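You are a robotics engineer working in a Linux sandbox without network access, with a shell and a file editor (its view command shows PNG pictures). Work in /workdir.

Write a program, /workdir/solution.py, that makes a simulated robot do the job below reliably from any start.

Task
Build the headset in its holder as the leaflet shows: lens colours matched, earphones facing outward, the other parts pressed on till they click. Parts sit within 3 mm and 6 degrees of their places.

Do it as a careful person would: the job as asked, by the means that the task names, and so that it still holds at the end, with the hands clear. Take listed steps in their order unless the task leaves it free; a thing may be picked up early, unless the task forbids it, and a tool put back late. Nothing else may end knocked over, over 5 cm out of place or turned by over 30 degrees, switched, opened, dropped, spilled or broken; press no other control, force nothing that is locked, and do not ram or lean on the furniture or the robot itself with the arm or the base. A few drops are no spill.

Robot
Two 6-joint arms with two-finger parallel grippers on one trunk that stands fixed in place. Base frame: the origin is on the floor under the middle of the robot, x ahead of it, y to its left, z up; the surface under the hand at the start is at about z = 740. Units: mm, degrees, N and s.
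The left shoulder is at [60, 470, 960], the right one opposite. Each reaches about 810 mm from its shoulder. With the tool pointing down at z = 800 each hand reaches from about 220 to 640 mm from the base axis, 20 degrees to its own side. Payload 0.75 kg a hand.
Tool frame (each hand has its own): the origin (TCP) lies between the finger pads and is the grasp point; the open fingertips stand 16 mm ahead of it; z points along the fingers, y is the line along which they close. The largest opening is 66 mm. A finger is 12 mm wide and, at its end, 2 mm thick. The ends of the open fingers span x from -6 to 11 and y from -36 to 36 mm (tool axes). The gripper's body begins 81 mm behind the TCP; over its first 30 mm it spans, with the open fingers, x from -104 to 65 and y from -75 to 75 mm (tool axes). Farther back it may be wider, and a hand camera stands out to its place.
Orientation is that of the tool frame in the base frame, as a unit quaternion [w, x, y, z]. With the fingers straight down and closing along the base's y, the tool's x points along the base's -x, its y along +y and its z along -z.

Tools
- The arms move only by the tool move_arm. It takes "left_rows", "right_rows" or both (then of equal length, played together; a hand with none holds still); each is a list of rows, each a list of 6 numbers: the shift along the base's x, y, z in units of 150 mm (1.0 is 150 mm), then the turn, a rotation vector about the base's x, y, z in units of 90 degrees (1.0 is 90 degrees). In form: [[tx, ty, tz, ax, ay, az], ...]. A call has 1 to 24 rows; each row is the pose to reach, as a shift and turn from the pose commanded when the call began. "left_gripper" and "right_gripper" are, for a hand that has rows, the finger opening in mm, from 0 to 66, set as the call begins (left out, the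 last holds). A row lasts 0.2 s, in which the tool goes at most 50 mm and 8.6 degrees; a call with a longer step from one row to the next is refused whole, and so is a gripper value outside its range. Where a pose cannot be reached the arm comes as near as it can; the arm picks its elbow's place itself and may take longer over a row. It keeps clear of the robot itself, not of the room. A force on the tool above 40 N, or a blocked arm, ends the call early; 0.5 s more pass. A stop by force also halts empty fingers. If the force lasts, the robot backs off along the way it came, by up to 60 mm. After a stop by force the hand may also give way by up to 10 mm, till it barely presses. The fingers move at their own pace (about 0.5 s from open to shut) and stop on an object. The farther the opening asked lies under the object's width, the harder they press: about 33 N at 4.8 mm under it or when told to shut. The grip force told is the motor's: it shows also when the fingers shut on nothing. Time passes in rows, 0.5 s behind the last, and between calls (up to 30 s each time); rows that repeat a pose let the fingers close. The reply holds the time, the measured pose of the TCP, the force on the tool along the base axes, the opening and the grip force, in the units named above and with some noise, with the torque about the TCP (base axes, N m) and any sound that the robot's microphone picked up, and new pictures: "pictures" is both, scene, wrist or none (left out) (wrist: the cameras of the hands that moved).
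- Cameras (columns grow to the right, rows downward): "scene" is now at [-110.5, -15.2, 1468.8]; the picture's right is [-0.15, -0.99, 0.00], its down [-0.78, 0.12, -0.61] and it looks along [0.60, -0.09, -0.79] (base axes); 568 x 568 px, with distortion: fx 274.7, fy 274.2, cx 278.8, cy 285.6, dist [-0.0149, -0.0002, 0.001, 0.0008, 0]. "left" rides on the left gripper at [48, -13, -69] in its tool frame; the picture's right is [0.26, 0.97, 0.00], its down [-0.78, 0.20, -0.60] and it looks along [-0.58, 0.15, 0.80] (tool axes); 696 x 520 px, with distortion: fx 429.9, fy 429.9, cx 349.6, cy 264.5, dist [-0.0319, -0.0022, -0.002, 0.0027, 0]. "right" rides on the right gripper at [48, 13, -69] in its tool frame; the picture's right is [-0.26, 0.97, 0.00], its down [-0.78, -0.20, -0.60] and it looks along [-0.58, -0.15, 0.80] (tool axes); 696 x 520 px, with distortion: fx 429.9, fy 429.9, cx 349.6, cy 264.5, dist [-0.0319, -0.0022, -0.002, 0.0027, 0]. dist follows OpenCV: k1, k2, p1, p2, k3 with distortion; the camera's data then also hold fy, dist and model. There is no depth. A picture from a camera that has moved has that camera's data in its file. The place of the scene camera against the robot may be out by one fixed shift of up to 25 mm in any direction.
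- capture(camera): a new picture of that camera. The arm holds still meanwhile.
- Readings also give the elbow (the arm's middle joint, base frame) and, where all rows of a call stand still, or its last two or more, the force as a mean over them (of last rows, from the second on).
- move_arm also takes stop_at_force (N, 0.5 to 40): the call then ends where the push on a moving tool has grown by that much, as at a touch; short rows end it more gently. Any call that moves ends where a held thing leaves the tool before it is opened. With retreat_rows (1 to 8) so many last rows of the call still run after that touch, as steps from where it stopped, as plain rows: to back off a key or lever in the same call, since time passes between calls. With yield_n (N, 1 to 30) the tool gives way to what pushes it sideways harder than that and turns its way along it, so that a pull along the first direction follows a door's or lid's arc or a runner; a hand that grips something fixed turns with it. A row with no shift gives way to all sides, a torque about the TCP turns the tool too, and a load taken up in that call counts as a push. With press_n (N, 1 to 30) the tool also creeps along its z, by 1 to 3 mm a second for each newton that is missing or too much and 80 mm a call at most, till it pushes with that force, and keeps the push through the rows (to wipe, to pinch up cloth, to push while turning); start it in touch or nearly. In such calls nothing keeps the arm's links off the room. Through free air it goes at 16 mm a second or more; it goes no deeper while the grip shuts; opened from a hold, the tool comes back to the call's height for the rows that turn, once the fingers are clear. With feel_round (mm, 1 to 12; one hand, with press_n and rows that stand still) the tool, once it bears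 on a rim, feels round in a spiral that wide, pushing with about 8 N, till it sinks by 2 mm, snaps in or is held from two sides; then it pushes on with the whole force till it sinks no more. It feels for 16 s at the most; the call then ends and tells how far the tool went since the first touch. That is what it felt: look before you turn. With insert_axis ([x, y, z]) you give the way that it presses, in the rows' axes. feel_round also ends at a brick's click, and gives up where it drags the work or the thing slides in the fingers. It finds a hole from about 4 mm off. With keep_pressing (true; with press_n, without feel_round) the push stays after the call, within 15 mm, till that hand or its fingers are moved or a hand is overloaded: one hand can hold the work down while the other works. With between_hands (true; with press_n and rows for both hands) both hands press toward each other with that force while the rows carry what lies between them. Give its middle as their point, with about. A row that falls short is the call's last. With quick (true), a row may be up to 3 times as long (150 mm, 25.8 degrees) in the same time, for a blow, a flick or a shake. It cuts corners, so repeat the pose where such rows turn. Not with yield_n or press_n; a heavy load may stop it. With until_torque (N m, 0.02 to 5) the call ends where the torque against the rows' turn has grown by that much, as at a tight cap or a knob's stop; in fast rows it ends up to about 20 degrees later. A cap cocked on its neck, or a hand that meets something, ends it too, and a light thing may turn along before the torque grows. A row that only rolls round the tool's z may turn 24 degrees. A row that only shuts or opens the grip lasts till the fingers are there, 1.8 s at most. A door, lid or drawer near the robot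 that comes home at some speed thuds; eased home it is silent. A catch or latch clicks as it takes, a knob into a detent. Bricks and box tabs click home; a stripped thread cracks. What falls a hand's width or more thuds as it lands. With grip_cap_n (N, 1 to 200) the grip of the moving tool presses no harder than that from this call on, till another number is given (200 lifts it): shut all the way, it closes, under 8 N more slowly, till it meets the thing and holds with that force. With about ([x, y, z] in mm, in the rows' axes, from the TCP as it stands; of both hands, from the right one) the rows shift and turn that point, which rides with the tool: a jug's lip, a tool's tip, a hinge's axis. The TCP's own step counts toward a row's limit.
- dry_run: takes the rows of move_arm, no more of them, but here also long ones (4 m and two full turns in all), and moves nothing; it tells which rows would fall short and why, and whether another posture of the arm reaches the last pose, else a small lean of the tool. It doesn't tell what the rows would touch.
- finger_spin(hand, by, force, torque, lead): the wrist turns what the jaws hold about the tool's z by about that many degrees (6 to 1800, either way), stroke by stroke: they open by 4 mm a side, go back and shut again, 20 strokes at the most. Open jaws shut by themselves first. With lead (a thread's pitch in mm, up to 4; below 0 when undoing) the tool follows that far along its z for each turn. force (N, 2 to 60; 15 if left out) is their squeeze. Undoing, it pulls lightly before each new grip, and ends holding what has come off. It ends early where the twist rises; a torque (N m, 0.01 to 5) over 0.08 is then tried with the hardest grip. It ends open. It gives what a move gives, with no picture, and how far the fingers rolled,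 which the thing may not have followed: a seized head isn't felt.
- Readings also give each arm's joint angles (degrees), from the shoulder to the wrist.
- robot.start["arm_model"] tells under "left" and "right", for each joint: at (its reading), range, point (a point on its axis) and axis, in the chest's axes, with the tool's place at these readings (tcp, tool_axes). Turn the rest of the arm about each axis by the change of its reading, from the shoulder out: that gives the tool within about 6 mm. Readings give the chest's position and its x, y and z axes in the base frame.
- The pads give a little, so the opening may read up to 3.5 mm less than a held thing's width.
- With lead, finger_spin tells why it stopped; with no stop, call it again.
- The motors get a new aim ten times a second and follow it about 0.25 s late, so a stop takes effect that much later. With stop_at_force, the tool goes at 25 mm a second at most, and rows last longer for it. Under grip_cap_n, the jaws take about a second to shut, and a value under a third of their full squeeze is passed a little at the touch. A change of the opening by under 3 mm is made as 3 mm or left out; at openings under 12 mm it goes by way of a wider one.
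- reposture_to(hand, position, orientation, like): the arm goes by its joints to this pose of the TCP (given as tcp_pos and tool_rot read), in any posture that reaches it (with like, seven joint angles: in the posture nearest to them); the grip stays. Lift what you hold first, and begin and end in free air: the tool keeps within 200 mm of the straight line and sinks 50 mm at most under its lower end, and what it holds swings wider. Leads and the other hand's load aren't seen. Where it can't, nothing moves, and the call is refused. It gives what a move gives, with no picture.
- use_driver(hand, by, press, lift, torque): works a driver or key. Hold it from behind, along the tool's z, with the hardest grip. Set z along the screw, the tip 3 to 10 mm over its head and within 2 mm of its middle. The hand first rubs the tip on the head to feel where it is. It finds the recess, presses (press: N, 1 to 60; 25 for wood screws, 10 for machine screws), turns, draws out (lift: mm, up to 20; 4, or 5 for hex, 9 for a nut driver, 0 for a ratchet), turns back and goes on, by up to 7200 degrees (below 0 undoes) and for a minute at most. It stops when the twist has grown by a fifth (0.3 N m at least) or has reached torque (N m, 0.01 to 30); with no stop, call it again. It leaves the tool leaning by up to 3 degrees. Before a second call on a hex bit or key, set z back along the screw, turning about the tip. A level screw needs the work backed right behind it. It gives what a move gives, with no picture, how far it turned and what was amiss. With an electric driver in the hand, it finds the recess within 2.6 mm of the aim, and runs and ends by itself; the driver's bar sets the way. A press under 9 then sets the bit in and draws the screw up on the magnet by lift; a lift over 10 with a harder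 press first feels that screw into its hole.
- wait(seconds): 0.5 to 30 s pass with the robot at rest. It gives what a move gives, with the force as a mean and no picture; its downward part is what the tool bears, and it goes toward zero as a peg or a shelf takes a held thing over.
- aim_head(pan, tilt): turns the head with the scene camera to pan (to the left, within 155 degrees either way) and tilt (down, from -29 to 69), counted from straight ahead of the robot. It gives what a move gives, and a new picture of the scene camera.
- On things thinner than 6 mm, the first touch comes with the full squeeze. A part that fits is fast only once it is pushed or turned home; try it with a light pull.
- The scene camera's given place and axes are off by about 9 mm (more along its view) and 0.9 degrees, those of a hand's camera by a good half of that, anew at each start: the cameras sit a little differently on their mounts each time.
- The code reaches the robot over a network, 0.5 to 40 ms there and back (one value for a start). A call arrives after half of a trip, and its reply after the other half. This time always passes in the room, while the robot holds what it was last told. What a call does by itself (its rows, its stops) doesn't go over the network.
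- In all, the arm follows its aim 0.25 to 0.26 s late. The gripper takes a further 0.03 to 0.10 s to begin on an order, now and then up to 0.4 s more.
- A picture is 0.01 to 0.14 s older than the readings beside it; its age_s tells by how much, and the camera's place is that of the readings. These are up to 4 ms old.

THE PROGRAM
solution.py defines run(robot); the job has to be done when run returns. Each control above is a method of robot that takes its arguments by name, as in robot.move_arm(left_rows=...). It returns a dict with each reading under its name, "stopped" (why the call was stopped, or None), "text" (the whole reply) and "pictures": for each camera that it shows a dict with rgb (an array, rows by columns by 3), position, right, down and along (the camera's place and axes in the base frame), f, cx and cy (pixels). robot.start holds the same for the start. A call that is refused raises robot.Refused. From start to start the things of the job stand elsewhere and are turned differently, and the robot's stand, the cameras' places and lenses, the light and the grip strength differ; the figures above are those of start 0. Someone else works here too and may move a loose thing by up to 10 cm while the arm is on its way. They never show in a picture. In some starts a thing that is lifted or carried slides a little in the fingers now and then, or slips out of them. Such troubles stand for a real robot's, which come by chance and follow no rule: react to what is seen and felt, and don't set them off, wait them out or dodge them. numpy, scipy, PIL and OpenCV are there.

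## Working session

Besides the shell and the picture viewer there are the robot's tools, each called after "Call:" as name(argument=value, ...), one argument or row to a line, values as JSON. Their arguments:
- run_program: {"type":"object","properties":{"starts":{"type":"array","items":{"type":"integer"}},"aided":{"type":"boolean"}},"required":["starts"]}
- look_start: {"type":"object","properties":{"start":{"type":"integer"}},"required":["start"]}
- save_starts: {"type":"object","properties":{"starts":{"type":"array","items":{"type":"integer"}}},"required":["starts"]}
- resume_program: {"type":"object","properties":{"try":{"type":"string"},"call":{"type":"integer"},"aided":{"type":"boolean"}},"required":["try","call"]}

Start 0 reads:
clock: 0.0
left_tcp_pos: [346.5, 63.6, 969.5]
left_tool_rot: [-0.007, 0.003, 1.0, 0.01]
left_ft_force: [-0.2, -0.2, 0.2]
left_ft_torque: [0.03, 0.0, 0.03]
left_gripper_width: 65.9
left_gripper_force: 0.0
left_joint angles: [54.8, 30.3, 0.0, 63.4, 0.0, 87.6, 54.4]
left_elbow: [177.0, 304.0, 1189.0]
right_tcp_pos: [413.1, -327.3, 1047.1]
right_tool_rot: [-0.01, -0.001, 1.0, -0.003]
right_ft_force: [-0.2, -0.4, 0.2]
right_ft_torque: [-0.03, 0.03, -0.01]
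right_gripper_width: 65.9
right_gripper_force: 0.0
right_joint angles: [22.0, 4.9, 0.0, 86.4, 0.1, 89.8, 21.8]
right_elbow: [139.1, -437.9, 1254.1]
chest position: [0.1, 0.1, 959.9]
chest axes: [[1.0, 0.0, 0.0], [0.0, 1.0, 0.0], [0.0, 0.0, 1.0]]
head pan, tilt: [-8.9, 52.5]
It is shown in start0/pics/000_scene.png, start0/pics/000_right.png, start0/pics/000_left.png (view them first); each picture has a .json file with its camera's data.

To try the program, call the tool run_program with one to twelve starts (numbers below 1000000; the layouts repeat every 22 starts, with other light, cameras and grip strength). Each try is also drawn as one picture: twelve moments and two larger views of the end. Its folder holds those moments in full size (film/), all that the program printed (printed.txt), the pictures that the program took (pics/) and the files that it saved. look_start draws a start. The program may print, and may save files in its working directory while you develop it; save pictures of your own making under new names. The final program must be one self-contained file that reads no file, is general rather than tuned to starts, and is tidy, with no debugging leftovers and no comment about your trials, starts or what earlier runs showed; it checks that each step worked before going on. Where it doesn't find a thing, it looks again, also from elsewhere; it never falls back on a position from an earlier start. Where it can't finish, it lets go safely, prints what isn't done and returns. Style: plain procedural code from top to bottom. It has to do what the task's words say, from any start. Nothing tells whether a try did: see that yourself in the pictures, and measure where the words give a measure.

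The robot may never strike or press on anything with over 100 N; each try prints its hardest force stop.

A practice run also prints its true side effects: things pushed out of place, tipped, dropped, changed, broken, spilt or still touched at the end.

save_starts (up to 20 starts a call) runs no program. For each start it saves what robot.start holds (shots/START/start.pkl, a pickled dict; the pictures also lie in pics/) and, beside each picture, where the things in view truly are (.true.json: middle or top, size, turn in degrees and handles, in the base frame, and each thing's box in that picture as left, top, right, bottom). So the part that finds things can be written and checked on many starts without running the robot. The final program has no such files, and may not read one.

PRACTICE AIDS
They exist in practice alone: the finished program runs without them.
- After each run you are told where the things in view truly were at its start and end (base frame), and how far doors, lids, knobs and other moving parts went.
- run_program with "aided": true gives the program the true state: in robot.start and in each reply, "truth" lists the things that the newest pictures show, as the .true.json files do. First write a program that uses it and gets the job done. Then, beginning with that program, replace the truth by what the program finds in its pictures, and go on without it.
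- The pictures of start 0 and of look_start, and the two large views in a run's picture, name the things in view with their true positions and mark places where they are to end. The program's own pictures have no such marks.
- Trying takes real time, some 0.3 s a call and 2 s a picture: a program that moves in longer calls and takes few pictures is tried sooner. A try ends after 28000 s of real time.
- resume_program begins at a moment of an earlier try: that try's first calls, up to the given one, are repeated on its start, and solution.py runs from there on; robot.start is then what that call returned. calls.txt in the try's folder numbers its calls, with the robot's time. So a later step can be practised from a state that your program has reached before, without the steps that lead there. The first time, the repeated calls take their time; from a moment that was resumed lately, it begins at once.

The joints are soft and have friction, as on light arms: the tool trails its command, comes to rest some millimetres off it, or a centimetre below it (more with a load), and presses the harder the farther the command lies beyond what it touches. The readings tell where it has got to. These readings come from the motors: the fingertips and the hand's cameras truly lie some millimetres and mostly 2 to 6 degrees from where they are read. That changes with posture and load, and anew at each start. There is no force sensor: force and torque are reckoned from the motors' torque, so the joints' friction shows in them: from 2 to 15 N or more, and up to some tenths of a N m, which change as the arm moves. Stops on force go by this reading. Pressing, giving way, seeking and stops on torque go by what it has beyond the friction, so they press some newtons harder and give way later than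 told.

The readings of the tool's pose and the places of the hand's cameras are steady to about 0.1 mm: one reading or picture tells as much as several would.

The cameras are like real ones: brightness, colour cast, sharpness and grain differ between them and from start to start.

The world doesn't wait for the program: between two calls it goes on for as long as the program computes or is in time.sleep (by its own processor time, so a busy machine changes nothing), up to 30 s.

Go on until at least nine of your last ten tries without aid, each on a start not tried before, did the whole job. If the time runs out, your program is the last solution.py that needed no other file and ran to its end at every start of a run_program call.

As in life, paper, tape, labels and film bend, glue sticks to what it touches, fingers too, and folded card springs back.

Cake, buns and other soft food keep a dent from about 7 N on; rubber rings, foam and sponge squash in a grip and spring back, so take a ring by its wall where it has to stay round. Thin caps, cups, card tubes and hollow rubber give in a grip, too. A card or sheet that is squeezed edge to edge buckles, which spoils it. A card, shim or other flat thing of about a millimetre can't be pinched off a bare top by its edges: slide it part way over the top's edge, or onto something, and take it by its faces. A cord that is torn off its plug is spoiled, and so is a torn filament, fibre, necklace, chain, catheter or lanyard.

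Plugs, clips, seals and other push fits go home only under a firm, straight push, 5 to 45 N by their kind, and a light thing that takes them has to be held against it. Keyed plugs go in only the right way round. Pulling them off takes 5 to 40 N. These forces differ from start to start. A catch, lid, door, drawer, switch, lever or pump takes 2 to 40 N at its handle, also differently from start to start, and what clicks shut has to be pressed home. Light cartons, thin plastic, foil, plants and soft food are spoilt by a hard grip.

```bash
cd /workdir; ls -laR . | head -50; cat start0/pics/*.json; nproc; free -g; python3 -c "import cv2, numpy, scipy; print(cv2.__version__, numpy.__version__, scipy.__version__)"
```

```text
.:
total 16
drwxr-xr-x  4 agent agent 4096 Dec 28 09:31 .
drwxr-xr-x 22 root  root  4096 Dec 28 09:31 ..
drwxr-xr-x  2 agent agent 4096 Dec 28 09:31 pics
drwxr-xr-x  3 agent agent 4096 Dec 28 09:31 start0

./pics:
total 8
drwxr-xr-x 2 agent agent 4096 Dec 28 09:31 .
drwxr-xr-x 4 agent agent 4096 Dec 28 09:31 ..

./start0:
total 12
drwxr-xr-x 3 agent agent 4096 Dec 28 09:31 .
drwxr-xr-x 4 agent agent 4096 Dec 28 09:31 ..
drwxr-xr-x 2 agent agent 4096 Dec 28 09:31 pics

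./start0/pics:
total 1188
drwxr-xr-x 2 agent agent   4096 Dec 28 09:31 .
drwxr-xr-x 3 agent agent   4096 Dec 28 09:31 ..
-rw-r--r-- 1 agent agent    271 Jan  1  1970 000_left.json
-rw-r--r-- 1 agent agent 381527 Jan  1  1970 000_left.png
-rw-r--r-- 1 agent agent    278 Jan  1  1970 000_right.json
-rw-r--r-- 1 agent agent 392946 Jan  1  1970 000_right.png
-rw-r--r-- 1 agent agent    276 Jan  1  1970 000_scene.json
-rw-r--r-- 1 agent agent 413988 Jan  1  1970 000_scene.png
{"position": [299.5, 49.2, 1039.4], "right": [-0.25, 0.968, 0.0217], "down": [0.7854, 0.1897, 0.5892], "along": [0.5663, 0.1644, -0.8077], "f": 429.9, "cx": 349.6, "cy": 264.5, "fy": 429.9, "dist": [-0.0319, -0.0022, -0.002, 0.0027, 0], "model": "radial", "age_s": 0.029}{"position": [365.5, -313.6, 1117.7], "right": [0.2538, 0.9672, -0.0116], "down": [0.7873, -0.1996, 0.5833], "along": [0.5618, -0.1572, -0.8122], "f": 429.9, "cx": 349.6, "cy": 264.5, "fy": 429.9, "dist": [-0.0319, -0.0022, -0.002, 0.0027, 0], "model": "radial", "age_s": 0.035}{"position": [-110.5, -15.2, 1468.8], "right": [-0.1549, -0.9879, 0.0], "down": [-0.7835, 0.1229, -0.6091], "along": [0.6017, -0.0944, -0.7931], "f": 274.7, "cx": 278.8, "cy": 285.6, "fy": 274.2, "dist": [-0.0149, -0.0002, 0.001, 0.0008, 0], "model": "radial", "age_s": 0.041}2
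               total        used        free      shared  buff/cache   available
Mem:               3           0           3           0           0           3
Swap:              0           0           0
4.12.0 2.3.5 1.16.1
```

View /workdir/start0/pics/000_scene.png

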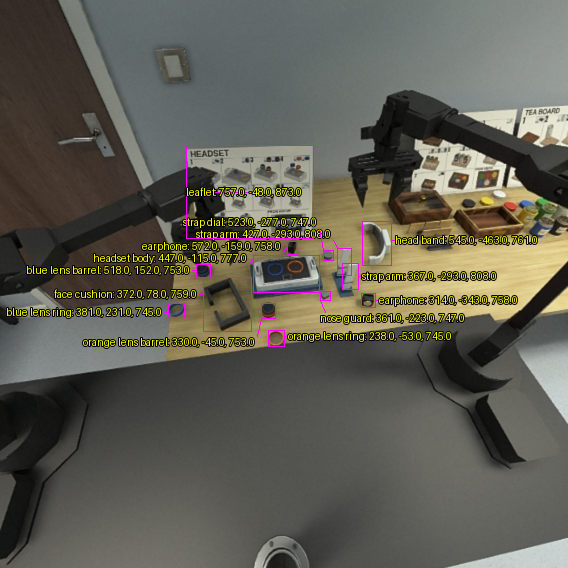

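View /workdir/start0/pics/000_right.png

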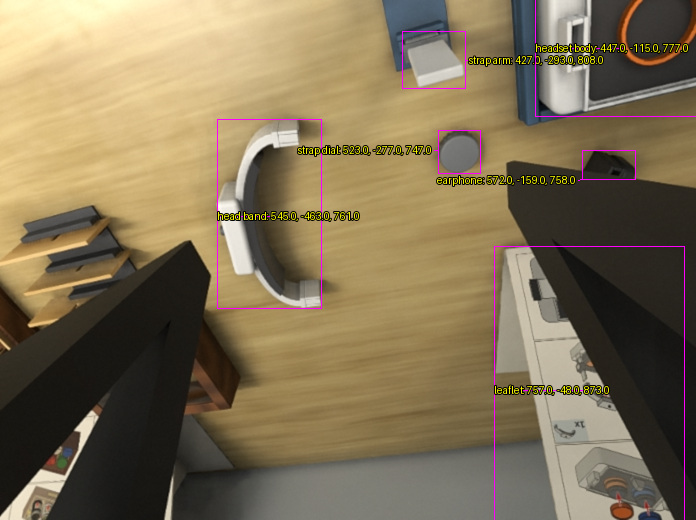

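View /workdir/start0/pics/000_left.png

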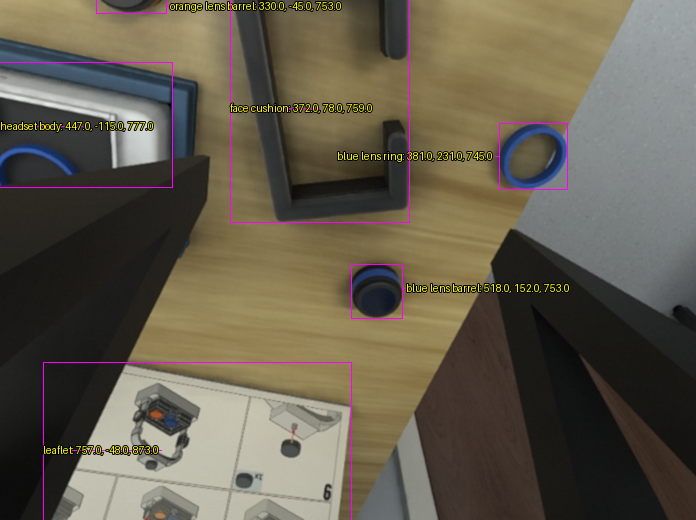

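Call:
save_starts(
  starts=[0,1,2,3,4,5,6,7,8,9,10,11,12,13,14,15,16,17,18,19],
)

```text
shots/0: start.pkl, pics/000_scene.true.json, pics/000_right.true.json, pics/000_left.true.json
shots/1: start.pkl, pics/000_scene.true.json, pics/000_right.true.json, pics/000_left.true.json
shots/2: start.pkl, pics/000_scene.true.json, pics/000_right.true.json, pics/000_left.true.json
shots/3: start.pkl, pics/000_scene.true.json, pics/000_right.true.json, pics/000_left.true.json
shots/4: start.pkl, pics/000_scene.true.json, pics/000_right.true.json, pics/000_left.true.json
shots/5: start.pkl, pics/000_scene.true.json, pics/000_right.true.json, pics/000_left.true.json
shots/6: start.pkl, pics/000_scene.true.json, pics/000_right.true.json, pics/000_left.true.json
shots/7: start.pkl, pics/000_scene.true.json, pics/000_right.true.json, pics/000_left.true.json
shots/8: start.pkl, pics/000_scene.true.json, pics/000_right.true.json, pics/000_left.true.json
shots/9: start.pkl, pics/000_scene.true.json, pics/000_right.true.json, pics/000_left.true.json
shots/10: start.pkl, pics/000_scene.true.json, pics/000_right.true.json, pics/000_left.true.json
shots/11: start.pkl, pics/000_scene.true.json, pics/000_right.true.json, pics/000_left.true.json
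shots/12: start.pkl, pics/000_scene.true.json, pics/000_right.true.json, pics/000_left.true.json
shots/13: start.pkl, pics/000_scene.true.json, pics/000_right.true.json, pics/000_left.true.json
shots/14: start.pkl, pics/000_scene.true.json, pics/000_right.true.json, pics/000_left.true.json
shots/15: start.pkl, pics/000_scene.true.json, pics/000_right.true.json, pics/000_left.true.json
shots/16: start.pkl, pics/000_scene.true.json, pics/000_right.true.json, pics/000_left.true.json
shots/17: start.pkl, pics/000_scene.true.json, pics/000_right.true.json, pics/000_left.true.json
shots/18: start.pkl, pics/000_scene.true.json, pics/000_right.true.json, pics/000_left.true.json
shots/19: start.pkl, pics/000_scene.true.json, pics/000_right.true.json, pics/000_left.true.json
```

Call:
look_start(
  start=1,
)

```text
clock: 0.0
left_tcp_pos: [341.4, 242.7, 1083.4]
left_tool_rot: [-0.008, 0.001, 1.0, 0.006]
left_ft_force: [-0.9, 0.4, -0.2]
left_ft_torque: [-0.01, 0.0, -0.03]
left_gripper_width: 66.0
left_gripper_force: 0.0
left_joint angles: [38.9, 1.4, 0.0, 83.9, 0.0, 95.9, 38.8]
left_elbow: [112.2, 428.0, 1258.0]
right_tcp_pos: [334.5, -109.6, 1016.3]
right_tool_rot: [-0.006, -0.003, 1.0, -0.009]
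right_ft_force: [0.5, -0.3, 0.1]
right_ft_torque: [-0.02, 0.04, -0.01]
right_gripper_width: 66.0
right_gripper_force: 0.0
right_joint angles: [52.7, 19.7, 0.0, 71.5, 0.0, 90.1, 52.4]
right_elbow: [155.0, -345.2, 1221.9]
chest position: [0.2, 0.0, 960.1]
chest axes: [[1.0, 0.0004, 0.0], [-0.0004, 1.0, 0.0], [0.0, 0.0, 1.0]]
head pan, tilt: [1.4, 47.0]
pictures: runs/002_start1/pics/000_scene.png, runs/002_start1/pics/000_right.png, runs/002_start1/pics/000_left.png
```

```bash
cd /workdir; ls -R shots/0 runs; cat shots/0/pics/000_scene.true.json; echo; python3 -c "
import pickle
d=pickle.load(open('shots/0/start.pkl','rb'))
for k,v in d.items():
    if k=='pictures':
        for c,p in v.items(): print(c,{a:(b.shape if hasattr(b,'shape') and a=='rgb' else b) for a,b in p.items()})
    else: print(k,repr(v))
"
```

```text
runs:
002_start1

runs/002_start1:
pics

runs/002_start1/pics:
000_left.json
000_left.png
000_right.json
000_right.png
000_scene.json
000_scene.png

shots/0:
pics
start.pkl

shots/0/pics:
000_left.json
000_left.png
000_left.true.json
000_right.json
000_right.png
000_right.true.json
000_scene.json
000_scene.png
000_scene.true.json
{"time_s": 0.0, "things": [{"name": "earphone", "centre": [572.0, -159.0, 758.0], "size": [24.0, 34.0, 36.0], "yaw": 63.0, "tilt": 0, "foot_top_z": [740.0, 776.0], "box": [287, 241, 297, 254]}, {"name": "earphone", "centre": [314.0, -343.0, 758.0], "size": [24.0, 34.0, 36.0], "yaw": 162.0, "tilt": 0, "foot_top_z": [740.0, 776.0], "box": [361, 293, 375, 307]}, {"name": "nose guard", "centre": [361.0, -223.0, 747.0], "size": [22.0, 14.0, 24.0], "yaw": 111.0, "tilt": 90, "foot_top_z": [740.0, 754.0], "box": [320, 291, 330, 300]}, {"name": "blue lens barrel", "centre": [518.0, 152.0, 753.0], "size": [42.0, 42.0, 26.0], "yaw": 31.0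, "tilt": 0, "foot_top_z": [740.0, 766.0], "box": [196, 264, 210, 277]}, {"name": "orange lens barrel", "centre": [330.0, -45.0, 753.0], "size": [42.0, 42.0, 26.0], "yaw": 179.0, "tilt": 0, "foot_top_z": [740.0, 766.0], "box": [261, 303, 275, 318]}, {"name": "blue lens ring", "centre": [381.0, 231.0, 745.0], "size": [46.0, 46.0, 11.0], "yaw": -108.0, "tilt": 0, "foot_top_z": [740.0, 751.0], "box": [168, 303, 184, 317]}, {"name": "orange lens ring", "centre": [238.0, -53.0, 745.0], "size": [46.0, 46.0, 11.0], "yaw": -36.0, "tilt": 0, "foot_top_z": [740.0, 751.0], "box": [268, 330, 284, 346]}, {"name": "face cushion", "centre": [372.0, 78.0, 759.0], "size": [148.0, 92.0, 38.0], "yaw": -161.0, "tilt": 0, "foot_top_z": [740.0, 778.0], "box": [203, 277, 251, 331]}, {"name": "strap arm", "centre": [367.0, -293.0, 808.0], "size": [12.0, 30.0, 128.0], "yaw": 0.0, "tilt": 0, "foot_top_z": [744.0, 872.0], "box": [342, 263, 358, 289]}, {"name": "strap arm", "centre": [427.0, -293.0, 808.0], "size": [12.0, 30.0, 128.0], "yaw": 0.0, "tilt": 0, "foot_top_z": [744.0, 872.0], "box": [337, 248, 351, 275]}, {"name": "head band", "centre": [545.0, -463.0, 761.0], "size": [187.0, 46.0, 86.0], "yaw": -12.0, "tilt": 83, "foot_top_z": [732.0, 789.0], "box": [362, 221, 391, 265]}, {"name": "strap dial", "centre": [523.0, -277.0, 747.0], "size": [34.0, 34.0, 14.0], "yaw": -167.0, "tilt": 0, "foot_top_z": [740.0, 754.0], "box": [323, 250, 333, 260]}, {"name": "headset body", "centre": [447.0, -115.0, 777.0], "size": [196.0, 102.0, 58.0], "yaw": -90.0, "tilt": 0, "foot_top_z": [748.0, 806.0], "box": [253, 255, 319, 292]}, {"name": "leaflet", "centre": [757.0, -48.0, 873.0], "size": [420.0, 193.0, 265.0], "yaw": -97.0, "tilt": 0, "foot_top_z": [740.0, 1005.0], "box": [186, 145, 313, 238]}]}
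stopped None
text 'clock: 0.0\nleft_tcp_pos: [346.5, 63.6, 969.5]\nleft_tool_rot: [-0.007, 0.003, 1.0, 0.01]\nleft_ft_force: [-0.2, -0.2, 0.2]\nleft_ft_torque: [0.03, 0.0, 0.03]\nleft_gripper_width: 65.9\nleft_gripper_force: 0.0\nleft_joint angles: [54.8, 30.3, 0.0, 63.4, 0.0, 87.6, 54.4]\nleft_elbow: [177.0, 304.0, 1189.0]\nright_tcp_pos: [413.1, -327.3, 1047.1]\nright_tool_rot: [-0.01, -0.001, 1.0, -0.003]\nright_ft_force: [-0.2, -0.4, 0.2]\nright_ft_torque: [-0.03, 0.03, -0.01]\nright_gripper_width: 65.9\nright_gripper_force: 0.0\nright_joint angles: [22.0, 4.9, 0.0, 86.4, 0.1, 89.8, 21.8]\nright_elbow: [139.1, -437.9, 1254.1]\nchest position: [0.1, 0.1, 959.9]\nchest axes: [[1.0, 0.0, 0.0], [0.0, 1.0, 0.0], [0.0, 0.0, 1.0]]\nhead pan, tilt: [-8.9, 52.5]'
clock 0.0
left_tcp_pos [346.5, 63.6, 969.5]
left_tool_rot [-0.007, 0.003, 1.0, 0.01]
left_ft_force [-0.2, -0.2, 0.2]
left_ft_torque [0.03, 0.0, 0.03]
left_gripper_width 65.9
left_gripper_force 0.0
left_joint angles [54.8, 30.3, 0.0, 63.4, 0.0, 87.6, 54.4]
left_elbow [177.0, 304.0, 1189.0]
right_tcp_pos [413.1, -327.3, 1047.1]
right_tool_rot [-0.01, -0.001, 1.0, -0.003]
right_ft_force [-0.2, -0.4, 0.2]
right_ft_torque [-0.03, 0.03, -0.01]
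right_gripper_width 65.9
right_gripper_force 0.0
right_joint angles [22.0, 4.9, 0.0, 86.4, 0.1, 89.8, 21.8]
right_elbow [139.1, -437.9, 1254.1]
chest position [0.1, 0.1, 959.9]
chest axes [[1.0, 0.0, 0.0], [0.0, 1.0, 0.0], [0.0, 0.0, 1.0]]
head pan, tilt [-8.9, 52.5]
scene {'position': array([-110.5,  -15.2, 1468.8]), 'right': array([-0.1549, -0.9879,  0.    ]), 'down': array([-0.7835,  0.1229, -0.6091]), 'along': array([ 0.6017, -0.0944, -0.7931]), 'f': 274.7, 'cx': 278.8, 'cy': 285.6, 'fy': 274.2, 'dist': array([-0.0149, -0.0002,  0.001 ,  0.0008,  0.    ]), 'model': 'radial', 'age_s': 0.041, 'rgb': (568, 568, 3)}
right {'position': array([ 365.5, -313.6, 1117.7]), 'right': array([ 0.2538,  0.9672, -0.0116]), 'down': array([ 0.7873, -0.1996,  0.5833]), 'along': array([ 0.5618, -0.1572, -0.8122]), 'f': 429.9, 'cx': 349.6, 'cy': 264.5, 'fy': 429.9, 'dist': array([-0.0319, -0.0022, -0.002 ,  0.0027,  0.    ]), 'model': 'radial', 'age_s': 0.035, 'rgb': (520, 696, 3)}
left {'position': array([ 299.5,   49.2, 1039.4]), 'right': array([-0.25  ,  0.968 ,  0.0217]), 'down': array([0.7854, 0.1897, 0.5892]), 'along': array([ 0.5663,  0.1644, -0.8077]), 'f': 429.9, 'cx': 349.6, 'cy': 264.5, 'fy': 429.9, 'dist': array([-0.0319, -0.0022, -0.002 ,  0.0027,  0.    ]), 'model': 'radial', 'age_s': 0.029, 'rgb': (520, 696, 3)}
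arm_model {'left': {'at': [54.8, 30.34, 0.01, 63.44, 0.04, 87.64, 54.42], 'range': [[-175.0, 175.0], [-104.0, 70.0], [0.0, 0.0], [2.0, 178.0], [-175.0, 175.0], [-105.0, 126.0], [-175.0, 175.0]], 'point': [[60.0, 470.0, -48.0], [60.0, 470.0, 0.0], [60.0, 470.0, 0.0], [177.0, 304.2, 228.8], [292.0, 141.1, 215.6], [349.5, 59.5, 209.0], [348.0, 61.6, 104.3]], 'axis': [[0.0, 0.0, -1.0], [0.8172, 0.5764, 0.0], [0.0, 0.0, 0.0], [0.8172, 0.5764, 0.0], [-0.5751, 0.8154, 0.066], [0.8171, 0.5764, -0.0007], [0.0148, -0.0198, 0.9997]], 'slides': [False, False, False, False, False, False, False], 'tcp': [346.6, 63.5, 9.4], 'tool_axes': [[-0.9999, 0.0056, 0.0142], [0.0059, 0.9998, 0.0198], [-0.014, 0.0198, -0.9997]]}, 'right': {'at': [21.95, 4.9, 0.0, 86.44, 0.1, 89.83, 21.78], 'range': [[-175.0, 175.0], [-104.0, 70.0], [0.0, 0.0], [2.0, 178.0], [-175.0, 175.0], [-105.0, 126.0], [-175.0, 175.0]], 'point': [[60.0, -470.0, -48.0], [60.0, -470.0, 0.0], [60.0, -470.0, 0.0], [138.8, -438.2, 293.8], [324.3, -363.5, 289.1], [417.0, -326.1, 286.8], [414.9, -326.8, 182.1]], 'axis': [[0.0, 0.0, 1.0], [-0.3738, 0.9275, 0.0], [0.0, 0.0, 0.0], [-0.3738, 0.9275, 0.0], [0.9272, 0.3737, -0.0233], [-0.3738, 0.9275, 0.0017], [-0.0196, -0.0061, -0.9998]], 'slides': [False, False, False, False, False, False, False], 'tcp': [413.1, -327.3, 87.1], 'tool_axes': [[-0.9998, -0.0021, 0.0188], [-0.0022, 1.0, -0.006], [-0.0188, -0.0061, -0.9998]]}}
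```

View /workdir/runs/002_start1/pics/000_scene.png

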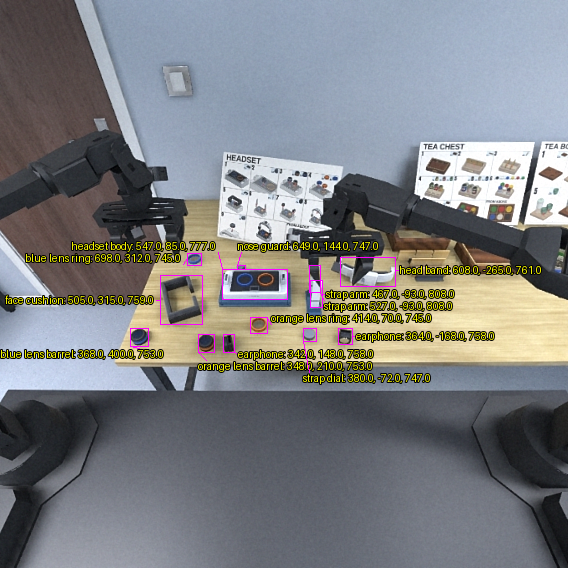

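View /workdir/runs/002_start1/pics/000_right.png

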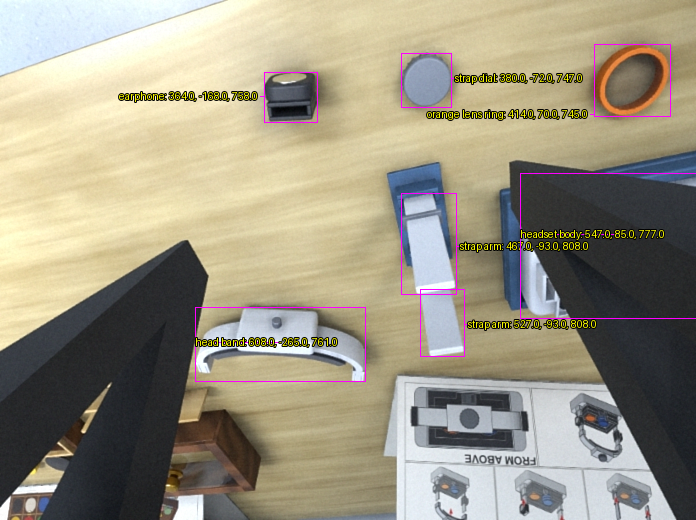

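Call:
save_starts(
  starts=[20,21,22,23,24,25,26,27,28,29,30,31,32,33,34,35,36,37,38,39],
)

```text
shots/20: start.pkl, pics/000_scene.true.json, pics/000_right.true.json, pics/000_left.true.json
shots/21: start.pkl, pics/000_scene.true.json, pics/000_right.true.json, pics/000_left.true.json
shots/22: start.pkl, pics/000_scene.true.json, pics/000_right.true.json, pics/000_left.true.json
shots/23: start.pkl, pics/000_scene.true.json, pics/000_right.true.json, pics/000_left.true.json
shots/24: start.pkl, pics/000_scene.true.json, pics/000_right.true.json, pics/000_left.true.json
shots/25: start.pkl, pics/000_scene.true.json, pics/000_right.true.json, pics/000_left.true.json
shots/26: start.pkl, pics/000_scene.true.json, pics/000_right.true.json, pics/000_left.true.json
shots/27: start.pkl, pics/000_scene.true.json, pics/000_right.true.json, pics/000_left.true.json
shots/28: start.pkl, pics/000_scene.true.json, pics/000_right.true.json, pics/000_left.true.json
shots/29: start.pkl, pics/000_scene.true.json, pics/000_right.true.json, pics/000_left.true.json
shots/30: start.pkl, pics/000_scene.true.json, pics/000_right.true.json, pics/000_left.true.json
shots/31: start.pkl, pics/000_scene.true.json, pics/000_right.true.json, pics/000_left.true.json
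shots/32: start.pkl, pics/000_scene.true.json, pics/000_right.true.json, pics/000_left.true.json
shots/33: start.pkl, pics/000_scene.true.json, pics/000_right.true.json, pics/000_left.true.json
shots/34: start.pkl, pics/000_scene.true.json, pics/000_right.true.json, pics/000_left.true.json
shots/35: start.pkl, pics/000_scene.true.json, pics/000_right.true.json, pics/000_left.true.json
shots/36: start.pkl, pics/000_scene.true.json, pics/000_right.true.json, pics/000_left.true.json
shots/37: start.pkl, pics/000_scene.true.json, pics/000_right.true.json, pics/000_left.true.json
shots/38: start.pkl, pics/000_scene.true.json, pics/000_right.true.json, pics/000_left.true.json
shots/39: start.pkl, pics/000_scene.true.json, pics/000_right.true.json, pics/000_left.true.json
```

```bash
cd /workdir; cat > lay.py <<'E'
import json,pickle,sys
for s in range(int(sys.argv[1]),int(sys.argv[2])):
    T={}
    for c in ['scene','left','right']:
        for t in json.load(open(f'shots/{s}/pics/000_{c}.true.json'))['things']:
            T[(t['name'],tuple(t['centre']))]=t
    d=pickle.load(open(f'shots/{s}/start.pkl','rb'))
    print('==',s,d['left_tcp_pos'],d['right_tcp_pos'],d['head pan, tilt'],d['chest position'],d['pictures']['scene']['position'])
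    print('; '.join(f"{k[0].replace('lens ','').replace('headset ','').replace('strap ','').replace('face ','')} {[int(x) for x in k[1]]} y{t['yaw']:.0f} t{t['tilt']}" for k,t in sorted(T.items())))
E
python3 lay.py 0 24
```

```text
== 0 [346.5, 63.6, 969.5] [413.1, -327.3, 1047.1] [-8.9, 52.5] [0.1, 0.1, 959.9] [-110.5  -15.2 1468.8]
blue barrel [518, 152, 753] y31 t0; blue ring [381, 231, 745] y-108 t0; earphone [314, -343, 758] y162 t0; earphone [572, -159, 758] y63 t0; cushion [372, 78, 759] y-161 t0; head band [545, -463, 761] y-12 t83; body [447, -115, 777] y-90 t0; leaflet [757, -48, 873] y-97 t0; nose guard [361, -223, 747] y111 t90; orange barrel [330, -45, 753] y179 t0; orange ring [238, -53, 745] y-36 t0; arm [367, -293, 808] y0 t0; arm [427, -293, 808] y0 t0; dial [523, -277, 747] y-167 t0
== 1 [341.4, 242.7, 1083.4] [334.5, -109.6, 1016.3] [1.4, 47.0] [0.2, 0.0, 960.1] [-101.6    2.6 1478.5]
blue barrel [368, 400, 753] y-13 t0; blue ring [698, 312, 745] y62 t0; earphone [342, 148, 758] y103 t0; earphone [364, -168, 758] y169 t0; cushion [505, 315, 759] y23 t0; head band [608, -265, 761] y-107 t83; body [547, 85, 777] y-90 t0; nose guard [649, 144, 747] y149 t90; orange barrel [348, 210, 753] y101 t0; orange ring [414, 70, 745] y-116 t0; arm [467, -93, 808] y0 t0; arm [527, -93, 808] y0 t0; dial [380, -72, 747] y125 t0
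== 2 [289.1, 2.6, 1035.8] [402.2, -334.3, 1068.3] [-10.6, 46.4] [-0.0, 0.0, 960.2] [-102.6  -19.6 1479.6]
blue barrel [364, -5, 753] y-45 t0; blue ring [381, -135, 745] y-68 t0; earphone [337, -417, 758] y-110 t0; earphone [448, -373, 758] y10 t0; cushion [595, 156, 759] y32 t0; head band [534, -424, 761] y98 t83; body [497, -115, 777] y-90 t0; leaflet [765, -249, 873] y-74 t0; nose guard [394, -74, 747] y-19 t90; orange barrel [290, 25, 753] y-110 t0; orange ring [293, -44, 745] y-86 t0; arm [417, -293, 808] y0 t0; arm [477, -293, 808] y0 t0; dial [311, -270, 747] y61 t0
== 3 [351.8, 19.1, 968.0] [364.2, -341.7, 1017.5] [-13.1, 58.8] [0.1, -0.1, 960.1] [-121.7  -19.8 1458.6]
blue barrel [309, 89, 753] y43 t0; blue ring [615, -41, 745] y24 t0; earphone [323, -118, 758] y77 t0; earphone [616, -142, 758] y-154 t0; cushion [510, 209, 759] y160 t0; head band [631, -355, 761] y44 t83; body [497, -65, 777] y-90 t0; nose guard [632, -208, 747] y-161 t90; orange barrel [533, 84, 753] y12 t0; orange ring [331, -295, 745] y78 t0; short divider [557, -630, 766] y-90 t0; short divider [597, -630, 766] y-90 t0; arm [417, -243, 808] y0 t0; arm [477, -243, 808] y0 t0; dial [362, -188, 747] y95 t0
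== 4 [356.7, 217.2, 1021.3] [322.6, -143.5, 1035.0] [-0.5, 51.2] [-0.1, 0.2, 960.0] [-1.075e+02 -9.000e-01  1.471e+03]
blue barrel [500, 329, 753] y164 t0; blue ring [396, -156, 745] y179 t0; earphone [459, -203, 758] y-137 t0; earphone [479, 60, 758] y92 t0; cushion [624, 271, 759] y-114 t0; head band [740, -205, 761] y124 t83; body [597, 35, 777] y-90 t0; nose guard [575, -241, 747] y4 t90; orange barrel [406, 184, 753] y154 t0; orange ring [398, 107, 745] y-27 t0; arm [517, -143, 808] y0 t0; arm [577, -143, 808] y0 t0; dial [622, -100, 747] y129 t0
== 5 [309.1, 173.3, 1061.7] [345.1, -69.6, 1028.5] [1.9, 48.3] [0.0, -0.2, 960.0] [-103.5    3.4 1476.2]
blue barrel [370, 371, 753] y-30 t0; blue ring [291, 147, 745] y145 t0; earphone [367, -173, 758] y-44 t0; earphone [375, -43, 758] y154 t0; cushion [416, 259, 759] y169 t0; head band [567, -194, 761] y-92 t83; body [497, 35, 777] y-90 t0; nose guard [307, -122, 747] y-11 t90; orange barrel [347, 32, 753] y-158 t0; orange ring [381, 109, 745] y-156 t0; arm [417, -143, 808] y0 t0; arm [477, -143, 808] y0 t0; dial [300, -193, 747] y-138 t0
== 6 [344.7, 236.8, 1087.9] [344.5, -69.9, 995.0] [0.2, 48.9] [-0.1, 0.1, 959.9] [-1.0420e+02  4.0000e-01  1.4751e+03]
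blue barrel [435, 361, 753] y45 t0; blue ring [413, 83, 745] y-162 t0; earphone [378, -83, 758] y-7 t0; earphone [396, -14, 758] y17 t0; cushion [570, 281, 759] y-60 t0; head band [577, -282, 761] y37 t83; body [547, 35, 777] y-90 t0; nose guard [438, 194, 747] y-6 t90; orange barrel [352, 289, 753] y-88 t0; orange ring [374, 201, 745] y158 t0; arm [467, -143, 808] y0 t0; arm [527, -143, 808] y0 t0; dial [628, -113, 747] y-55 t0
== 7 [330.6, 257.1, 1027.7] [286.0, -29.7, 1044.1] [1.9, 56.4] [0.0, -0.0, 960.1] [-115.5    3.1 1462.5]
blue barrel [463, 322, 753] y-82 t0; blue ring [299, 78, 745] y178 t0; earphone [487, 213, 758] y115 t0; earphone [545, -126, 758] y-57 t0; cushion [670, 261, 759] y89 t0; head band [443, -255, 761] y128 t83; body [497, 35, 777] y-90 t0; nose guard [384, 11, 747] y24 t90; orange barrel [316, 203, 753] y-82 t0; orange ring [383, 133, 745] y-100 t0; arm [417, -143, 808] y0 t0; arm [477, -143, 808] y0 t0; dial [364, -51, 747] y-88 t0
== 8 [337.3, 105.5, 1037.0] [366.6, -200.3, 1016.1] [5.1, 49.3] [0.1, 0.1, 960.1] [-105.2    9.2 1474.3]
blue barrel [350, 351, 753] y-160 t0; blue ring [371, 46, 745] y-147 t0; earphone [349, -229, 758] y-9 t0; earphone [409, -308, 758] y124 t0; cushion [493, 306, 759] y180 t0; head band [639, -187, 761] y-9 t83; body [497, 35, 777] y-90 t0; nose guard [387, -143, 749] y97 t78; orange barrel [358, 147, 753] y-57 t0; orange ring [284, -76, 745] y127 t0; arm [417, -143, 808] y0 t0; arm [477, -143, 808] y0 t0; dial [548, 192, 747] y-105 t0
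== 9 [311.4, 169.6, 1075.5] [333.4, -115.1, 1023.7] [-4.5, 55.1] [-0.1, 0.2, 960.1] [-113.7   -7.3 1464.4]
blue barrel [375, 152, 753] y-132 t0; blue ring [352, 318, 745] y-15 t0; earphone [282, -225, 758] y-76 t0; earphone [581, -110, 758] y-99 t0; cushion [515, 281, 759] y79 t0; head band [468, -287, 761] y-177 t83; body [497, 35, 777] y-90 t0; nose guard [372, -56, 747] y25 t90; orange barrel [320, 66, 753] y40 t0; orange ring [624, 100, 745] y168 t0; arm [417, -143, 808] y0 t0; arm [477, -143, 808] y0 t0; dial [305, 214, 747] y-117 t0
== 10 [339.7, 95.7, 1005.5] [308.5, -172.9, 1062.9] [-3.6, 63.0] [-0.1, -0.1, 960.0] [-127.    -5.1 1452.4]
blue barrel [396, 172, 753] y23 t0; blue ring [367, -176, 745] y99 t0; earphone [327, -302, 758] y-73 t0; earphone [458, 27, 758] y-21 t0; cushion [538, 157, 759] y169 t0; head band [660, -370, 761] y-23 t83; body [497, -115, 777] y-90 t0; nose guard [272, 119, 747] y102 t90; orange barrel [580, 46, 753] y39 t0; orange ring [338, 43, 745] y-105 t0; arm [417, -293, 808] y0 t0; arm [477, -293, 808] y0 t0; dial [474, -375, 747] y-58 t0
== 11 [342.4, 86.1, 1040.8] [324.5, -264.1, 1090.0] [-5.9, 61.1] [0.1, -0.0, 960.0] [-123.8   -8.6 1455.2]
blue barrel [413, 196, 753] y50 t0; blue ring [348, 98, 745] y-122 t0; earphone [395, -248, 758] y98 t0; earphone [517, -380, 758] y-38 t0; cushion [573, 111, 759] y59 t0; head band [662, -465, 761] y-110 t83; body [547, -115, 777] y-90 t0; nose guard [596, -279, 747] y130 t90; orange barrel [421, -167, 753] y-112 t0; orange ring [359, -79, 745] y168 t0; arm [467, -293, 808] y0 t0; arm [527, -293, 808] y0 t0; dial [435, 87, 747] y-116 t0
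== 12 [432.8, 296.5, 1026.0] [336.0, -105.4, 970.2] [-0.6, 44.1] [0.0, 0.1, 960.1] [-9.7800e+01 -1.2000e+00  1.4841e+03]
blue barrel [633, 270, 753] y58 t0; blue ring [360, 147, 745] y-83 t0; earphone [404, -26, 758] y-2 t0; earphone [513, -208, 758] y-96 t0; cushion [517, 242, 759] y90 t0; head band [639, -310, 761] y-98 t83; body [547, 35, 777] y-90 t0; nose guard [381, 68, 747] y97 t90; orange barrel [401, 290, 753] y-148 t0; orange ring [429, 150, 745] y-95 t0; arm [467, -143, 808] y0 t0; arm [527, -143, 808] y0 t0; dial [674, 140, 747] y112 t0
== 13 [337.4, 104.9, 1002.6] [310.9, -168.7, 1064.3] [-3.8, 59.0] [0.2, -0.1, 959.9] [-119.9   -5.8 1458.4]
blue barrel [437, 99, 753] y157 t0; blue ring [396, -150, 745] y97 t0; earphone [321, -53, 758] y103 t0; earphone [575, -210, 758] y-119 t0; cushion [585, 179, 759] y-87 t0; head band [597, -348, 761] y-124 t83; body [497, -65, 777] y-90 t0; nose guard [330, -159, 747] y105 t90; orange barrel [435, 210, 753] y14 t0; orange ring [331, 51, 745] y-74 t0; arm [417, -243, 808] y0 t0; arm [477, -243, 808] y0 t0; dial [294, -235, 747] y-25 t0
== 14 [339.8, 96.2, 970.2] [306.6, -176.5, 1068.2] [1.3, 48.6] [0.1, 0.1, 960.2] [-103.8    2.3 1475.6]
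blue barrel [352, 137, 753] y-22 t0; blue ring [437, -34, 745] y6 t0; earphone [451, -122, 758] y26 t0; earphone [672, -155, 758] y-164 t0; cushion [411, 276, 759] y155 t0; head band [505, -393, 761] y-165 t83; body [547, -15, 777] y-90 t0; nose guard [536, 151, 747] y6 t90; orange barrel [644, 142, 753] y146 t0; orange ring [365, 30, 745] y-166 t0; arm [467, -193, 808] y0 t0; arm [527, -193, 808] y0 t0; dial [569, 206, 747] y75 t0
== 15 [346.8, 62.2, 969.2] [345.2, -235.0, 1051.1] [-3.8, 48.3] [-0.1, 0.0, 960.2] [-103.6   -6.9 1476.2]
blue barrel [364, 45, 753] y-145 t0; blue ring [393, -116, 745] y29 t0; earphone [373, -278, 758] y0 t0; earphone [435, -28, 758] y-175 t0; cushion [612, 213, 759] y123 t0; head band [626, -270, 761] y78 t83; body [547, -15, 777] y-90 t0; nose guard [410, -192, 747] y-66 t90; orange barrel [435, 218, 753] y72 t0; orange ring [444, 52, 745] y130 t0; arm [467, -193, 808] y0 t0; arm [527, -193, 808] y0 t0; dial [659, -86, 747] y-75 t0
== 16 [267.7, 111.4, 1060.9] [328.5, -128.4, 999.9] [-1.8, 50.9] [-0.0, -0.1, 960.0] [-107.    -3.2 1471.6]
blue barrel [614, 164, 753] y38 t0; blue ring [323, 179, 745] y24 t0; earphone [373, -76, 758] y-158 t0; earphone [579, -123, 758] y-19 t0; cushion [510, 269, 759] y176 t0; head band [460, -306, 761] y29 t83; body [497, 35, 777] y-90 t0; nose guard [316, -255, 747] y-28 t90; orange barrel [308, 280, 753] y3 t0; orange ring [315, 21, 745] y11 t0; arm [417, -143, 808] y0 t0; arm [477, -143, 808] y0 t0; dial [532, 181, 747] y88 t0
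== 17 [288.4, 22.1, 1052.5] [344.8, -304.4, 1024.7] [-12.9, 54.8] [0.0, -0.0, 959.9] [-115.3  -20.9 1464.9]
blue barrel [349, 197, 753] y7 t0; blue ring [332, -256, 745] y-26 t0; earphone [329, -55, 758] y-149 t0; earphone [354, -325, 758] y-119 t0; cushion [585, 142, 759] y12 t0; head band [715, -361, 761] y160 t83; body [497, -65, 777] y-90 t0; nose guard [418, 246, 747] y-111 t90; orange barrel [399, 131, 753] y177 t0; orange ring [388, -142, 745] y2 t0; arm [417, -243, 808] y0 t0; arm [477, -243, 808] y0 t0; dial [303, 130, 747] y172 t0
== 18 [301.9, 185.3, 1087.8] [268.5, -106.8, 1069.5] [6.7, 55.5] [0.1, 0.1, 960.0] [-114.7   10.8 1463.8]
blue barrel [333, 394, 753] y-177 t0; blue ring [320, 305, 745] y-135 t0; earphone [307, 147, 758] y-99 t0; earphone [348, -22, 758] y124 t0; cushion [451, 293, 759] y119 t0; head band [572, -237, 761] y66 t83; body [497, 85, 777] y-90 t0; nose guard [625, 72, 747] y126 t90; orange barrel [577, 283, 753] y-22 t0; orange ring [297, -128, 745] y77 t0; arm [417, -93, 808] y0 t0; arm [477, -93, 808] y0 t0; dial [431, -270, 747] y-138 t0
== 19 [268.8, 108.6, 1068.1] [327.4, -131.8, 1007.8] [4.1, 55.9] [0.0, -0.1, 959.9] [-114.9    6.6 1463.2]
blue barrel [455, 297, 753] y30 t0; blue ring [607, -2, 745] y-111 t0; earphone [298, 126, 758] y131 t0; earphone [359, -139, 758] y-105 t0; cushion [496, 175, 759] y3 t0; head band [556, -333, 761] y176 t83; body [497, -15, 777] y-90 t0; nose guard [527, -219, 747] y-6 t90; orange barrel [362, 219, 753] y101 t0; orange ring [338, 32, 745] y-135 t0; arm [417, -193, 808] y0 t0; arm [477, -193, 808] y0 t0; dial [613, -113, 747] y-103 t0
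== 20 [322.4, 145.9, 1019.1] [330.4, -124.1, 1052.0] [-4.3, 47.3] [-0.0, -0.1, 960.0] [-102.3   -7.9 1478. ]
blue barrel [308, 281, 753] y120 t0; blue ring [345, 209, 745] y179 t0; earphone [410, 125, 758] y-117 t0; earphone [473, 124, 758] y22 t0; cushion [495, 257, 759] y100 t0; head band [682, -281, 761] y-73 t83; body [547, -15, 777] y-90 t0; nose guard [358, -32, 747] y-165 t90; orange barrel [641, 135, 753] y105 t0; orange ring [333, 50, 745] y103 t0; arm [467, -193, 808] y0 t0; arm [527, -193, 808] y0 t0; dial [452, -324, 747] y161 t0
== 21 [374.9, 184.8, 1018.8] [327.7, -131.1, 1011.2] [-2.7, 46.7] [0.3, -0.1, 959.9] [-101.2   -4.9 1479.2]
blue barrel [331, 202, 753] y-158 t0; blue ring [384, -113, 745] y118 t0; earphone [304, -70, 758] y139 t0; earphone [311, 116, 758] y-162 t0; cushion [478, 170, 759] y-154 t0; head band [606, -254, 761] y90 t83; body [497, -65, 777] y-90 t0; nose guard [340, 261, 747] y-175 t90; orange barrel [276, 26, 753] y-130 t0; orange ring [372, -26, 745] y-23 t0; arm [417, -243, 808] y0 t0; arm [477, -243, 808] y0 t0; dial [515, -405, 747] y135 t0
== 22 [343.0, 81.6, 969.4] [363.6, -257.7, 1034.7] [-14.6, 55.6] [-0.1, -0.3, 960.0] [-117.   -23.4 1463.7]
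blue barrel [518, 152, 753] y31 t0; blue ring [381, 231, 745] y-108 t0; earphone [314, -343, 758] y162 t0; earphone [572, -159, 758] y63 t0; cushion [372, 78, 759] y-161 t0; head band [545, -463, 761] y-12 t83; body [447, -115, 777] y-90 t0; leaflet [757, -48, 873] y-97 t0; nose guard [361, -223, 747] y111 t90; orange barrel [330, -45, 753] y179 t0; orange ring [238, -53, 745] y-36 t0; arm [367, -293, 808] y0 t0; arm [427, -293, 808] y0 t0; dial [523, -277, 747] y-167 t0
== 23 [371.1, 192.8, 1026.8] [277.7, -78.5, 1061.5] [6.1, 45.5] [-0.0, -0.1, 960.2] [-100.3   11.5 1481.3]
blue barrel [368, 400, 753] y-13 t0; blue ring [698, 312, 745] y62 t0; earphone [342, 148, 758] y103 t0; earphone [364, -168, 758] y169 t0; cushion [505, 315, 759] y23 t0; head band [608, -265, 761] y-107 t83; body [547, 85, 777] y-90 t0; nose guard [649, 144, 747] y149 t90; orange barrel [349, 210, 753] y101 t0; orange ring [414, 70, 745] y-116 t0; arm [467, -93, 808] y0 t0; arm [527, -93, 808] y0 t0; dial [380, -73, 747] y125 t0
```

```bash
cd /workdir; cat > lib0.py <<'E'
import numpy as np, pickle
from scipy.spatial.transform import Rotation as Rot
DOWN=np.array([[-1.,0,0],[0,1,0],[0,0,-1]])
def qR(q): return Rot.from_quat([q[1],q[2],q[3],q[0]]).as_matrix()
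def rz(d): return Rot.from_euler('z',d,degrees=True).as_matrix()
def ry(d): return Rot.from_euler('y',d,degrees=True).as_matrix()
def rx(d): return Rot.from_euler('x',d,degrees=True).as_matrix()
CMD={}
LOG=[]
def init(robot):
    for h in ('left','right'):
        CMD[h]=(np.array(robot.start[h+'_tcp_pos'],float),qR(robot.start[h+'_tool_rot']))
def goto(robot,h,p,R,grip=None,pics=None,step=45,hold=1,**kw):
    p0,R0=CMD[h]
    d=np.array(p,float)-p0; w=Rot.from_matrix(R@R0.T).as_rotvec(degrees=True)
    n=int(max(1,np.ceil(np.linalg.norm(d)/step),np.ceil(np.linalg.norm(w)/8)))
    parts=int(np.ceil(n/(24-hold))); m=int(np.ceil(n/parts))
    for k in range(parts):
        rows=[list(np.r_[d/parts*(i+1)/m/150,w/parts*(i+1)/m/90]) for i in range(m)]
        a={}
        if k==parts-1:
            rows+= [rows[-1]]*hold
            if pics: a['pictures']=pics
        a[h+'_rows']=rows
        if grip is not None: a[h+'_gripper']=grip
        r=robot.move_arm(**a,**kw)
    CMD[h]=(np.array(p,float),R.copy())
    e=np.array(r[h+'_tcp_pos'])-p; er=Rot.from_matrix(qR(r[h+'_tool_rot'])@R.T).as_rotvec(degrees=True)
    print(h,'to',np.round(p),'err',e.round(1),er.round(1),'F',r[h+'_ft_force'],'stop',r['stopped'],'t',r['clock'])
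    LOG.append((h,np.array(p,float),R.copy(),r))
    return r
CAMP={'left':np.array([48,-13,-69.]),'right':np.array([48,13,-69.])}
CAMA={'left':np.array([-.58,.15,.8]),'right':np.array([-.58,-.15,.8])}
def look(robot,h,target,R,dist,**kw):
    a=R@CAMA[h]; a/=np.linalg.norm(a)
    p=np.array(target,float)-a*dist-R@CAMP[h]
    return goto(robot,h,p,R,pics='wrist',**kw)
E
cat lib0.py > solution.py; cat >> solution.py <<'E'
def run(robot):
    init(robot)
    print(robot.start.get('truth'))
    goto(robot,'right',[350,-400,1050],DOWN)
    L=np.array([757,-48,873.])
    R=rz(-22)@ry(-38)@DOWN
    r=look(robot,'left',L+[0,0,0],R,400)
    print(r['text'])
    for dy in (130,0,-130):
        for dz in (60,-50):
            look(robot,'left',L+[0.12*dy+dz*.3,dy,dz],R,190)
    goto(robot,'left',[400,100,1000],DOWN)
    r=robot.aim_head(pan=-4,tilt=45)
    print(r['text'])
    pickle.dump(LOG,open('log.pkl','wb'))
E
```

```text
(no output)
```

Call:
run_program(
  starts=[0],
  aided=true,
)

```text
start 0: the program ran to its end; ended at 16 s after 10 calls; force stops 1, the hardest at 40 N; side effects: none; picture: runs/004_start0/film.png
truly, at the start (base frame, mm): earphone middle [572.0, -159.0, 758.0], turned 63.0 degrees; earphone middle [314.0, -343.0, 758.0], turned 162.0 degrees; nose guard middle [361.0, -223.0, 747.0], turned 111.0 degrees; blue lens barrel middle [518.0, 152.0, 753.0], turned 31.0 degrees; orange lens barrel middle [330.0, -45.0, 753.0], turned 179.0 degrees; blue lens ring middle [381.0, 231.0, 745.0], turned -108.0 degrees; orange lens ring middle [238.0, -53.0, 745.0], turned -36.0 degrees; face cushion middle [372.0, 78.0, 759.0], turned -161.0 degrees; strap arm middle [367.0, -293.0, 808.0], turned 0.0 degrees; strap arm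 middle [427.0, -293.0, 808.0], turned 0.0 degrees; head band middle [545.0, -463.0, 761.0], turned -12.0 degrees; strap dial middle [523.0, -277.0, 747.0], turned -167.0 degrees; headset body middle [447.0, -115.0, 777.0], turned -90.0 degrees; leaflet middle [757.0, -48.0, 873.0], turned -97.0 degrees
truly, at the end (base frame, mm): earphone middle [572.0, -159.0, 758.0], turned 63.0 degrees; earphone middle [314.0, -343.0, 758.0], turned 162.0 degrees; nose guard middle [361.0, -223.0, 747.0], turned 111.0 degrees; blue lens barrel middle [518.0, 152.0, 753.0], turned 31.0 degrees; orange lens barrel middle [330.0, -45.0, 753.0], turned 179.0 degrees; blue lens ring middle [381.0, 231.0, 745.0], turned -108.0 degrees; orange lens ring middle [238.0, -53.0, 745.0], turned -36.0 degrees; face cushion middle [372.0, 78.0, 759.0], turned -161.0 degrees; strap arm middle [367.0, -293.0, 808.0], turned 0.0 degrees; strap arm middle [427.0, -293.0, 808.0], turned 0.0 degrees; head band middle [545.0, -463.0, 761.0], turned -12.0 degrees; strap dial middle [523.0, -277.0, 747.0], turned -167.0 degrees; headset body middle [447.0, -114.0, 777.0], turned -89.0 degrees; short divider middle [507.0, -680.0, 766.0], turned -90.0 degrees; short divider middle [547.0, -680.0, 766.0], turned -90.0 degrees
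truly, parts that move: light switch rocker turns from -7 (shut) to 7 (open) degrees: 7 at the start, 7 to 7 on the way, 7 at the end
0.5  0.5 -0.5] F [1.9, -3.0, 2.2] stop None t 3.4
clock: 3.4
left_tcp_pos: [458.9, 18.2, 959.4]
left_tool_rot: [0.316, 0.183, 0.929, -0.068]
left_ft_force: [1.9, -3.0, 2.2]
left_ft_torque: [0.0, 0.06, 0.08]
left_gripper_width: 65.9
left_gripper_force: 0.0
left_joint angles: [54.6, 30.5, 0.0, 73.2, -26.1, 46.0, 45.5]
left_elbow: [177.9, 304.0, 1188.0]
right_tcp_pos: [351.4, -395.7, 1051.8]
right_tool_rot: [-0.001, -0.001, 1.0, 0.001]
right_ft_force: [4.6, 2.8, 1.5]
right_ft_torque: [-0.01, 0.05, -0.06]
right_gripper_width: 65.9
right_gripper_force: 0.1
right_joint angles: [14.2, -11.0, 0.0, 103.7, 0.1, 87.4, 14.1]
right_elbow: [61.0, -470.1, 1265.9]
left joints allow a turn about the tool's z of: [220.0, -130.0]
chest position: [0.1, 0.1, 959.9]
chest axes: [[1.0, 0.0, 0.0], [0.0, 1.0, 0.0], [0.0, 0.0, 1.0]]
head pan, tilt: [-8.9, 52.5]
left to [692. 105. 960.] err [-40.  -17.1  -4.7] [-0.4  0.9 -0.9] F [-6.1, 4.1, 0.6] stop None t 5.3
left to [659. 105. 850.] err [-39.4 -10.5 -14.1] [ 0.3  1.6 -0.7] F [11.2, -7.6, -2.4] stop None t 6.9
left to [676. -25. 960.] err [-50.1  57.2 -50.4] [-0.8  0.1 -1. ] F [-8.3, 7.0, 4.9] stop None t 7.9
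left to [643. -25. 850.] err [-50.9  63.1 -78.9] [ 0.6  1.5 -0.7] F [11.1, -10.0, -4.9] stop None t 9.4
left to [ 661. -155.  960.] err [-61.  147.6 -97.2] [-2.2 -1.1 -0.5] F [-11.3, 11.7, 2.4] stop stopped in row 3 (left hand): the force on the tool passed its limit at 40 N (the readings are from after the stop); the commanded pose is now the measured one t 10.9
left to [ 628. -155.  850.] err [-57.9 144.8 -90.8] [-3.1 -2.8 -1.1] F [10.6, -10.7, 0.7] stop None t 12.2
left to [ 400  100 1000] err [-59.1 141.3 -87.9] [-1.5 -3.6  0.8] F [5.7, -4.5, -0.9] stop None t 14.8
clock: 15.9
left_tcp_pos: [340.7, 241.5, 912.0]
left_tool_rot: [0.031, -0.007, 0.999, -0.013]
left_ft_force: [4.5, -3.9, 0.0]
left_ft_torque: [-0.01, -0.1, 0.01]
left_gripper_width: 65.9
left_gripper_force: 0.0
left_joint angles: [39.8, 5.0, 0.0, 113.4, -1.3, 58.1, 41.3]
left_elbow: [125.8, 415.1, 1254.1]
right_tcp_pos: [350.9, -396.1, 1051.4]
right_tool_rot: [-0.001, 0.0, 1.0, 0.001]
right_ft_force: [0.8, 0.0, 0.6]
right_ft_torque: [-0.04, 0.06, 0.02]
right_gripper_width: 65.9
right_gripper_force: 0.0
right_joint angles: [14.2, -11.1, 0.0, 103.9, 0.2, 87.3, 14.1]
right_elbow: [61.0, -470.1, 1265.9]
chest position: [0.1, 0.1, 959.9]
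chest axes: [[1.0, 0.0, 0.0], [0.0, 1.0, 0.0], [0.0, 0.0, 1.0]]
head pan, tilt: [-3.9, 44.9]
stops so far: 1, the hardest at 40 N
```

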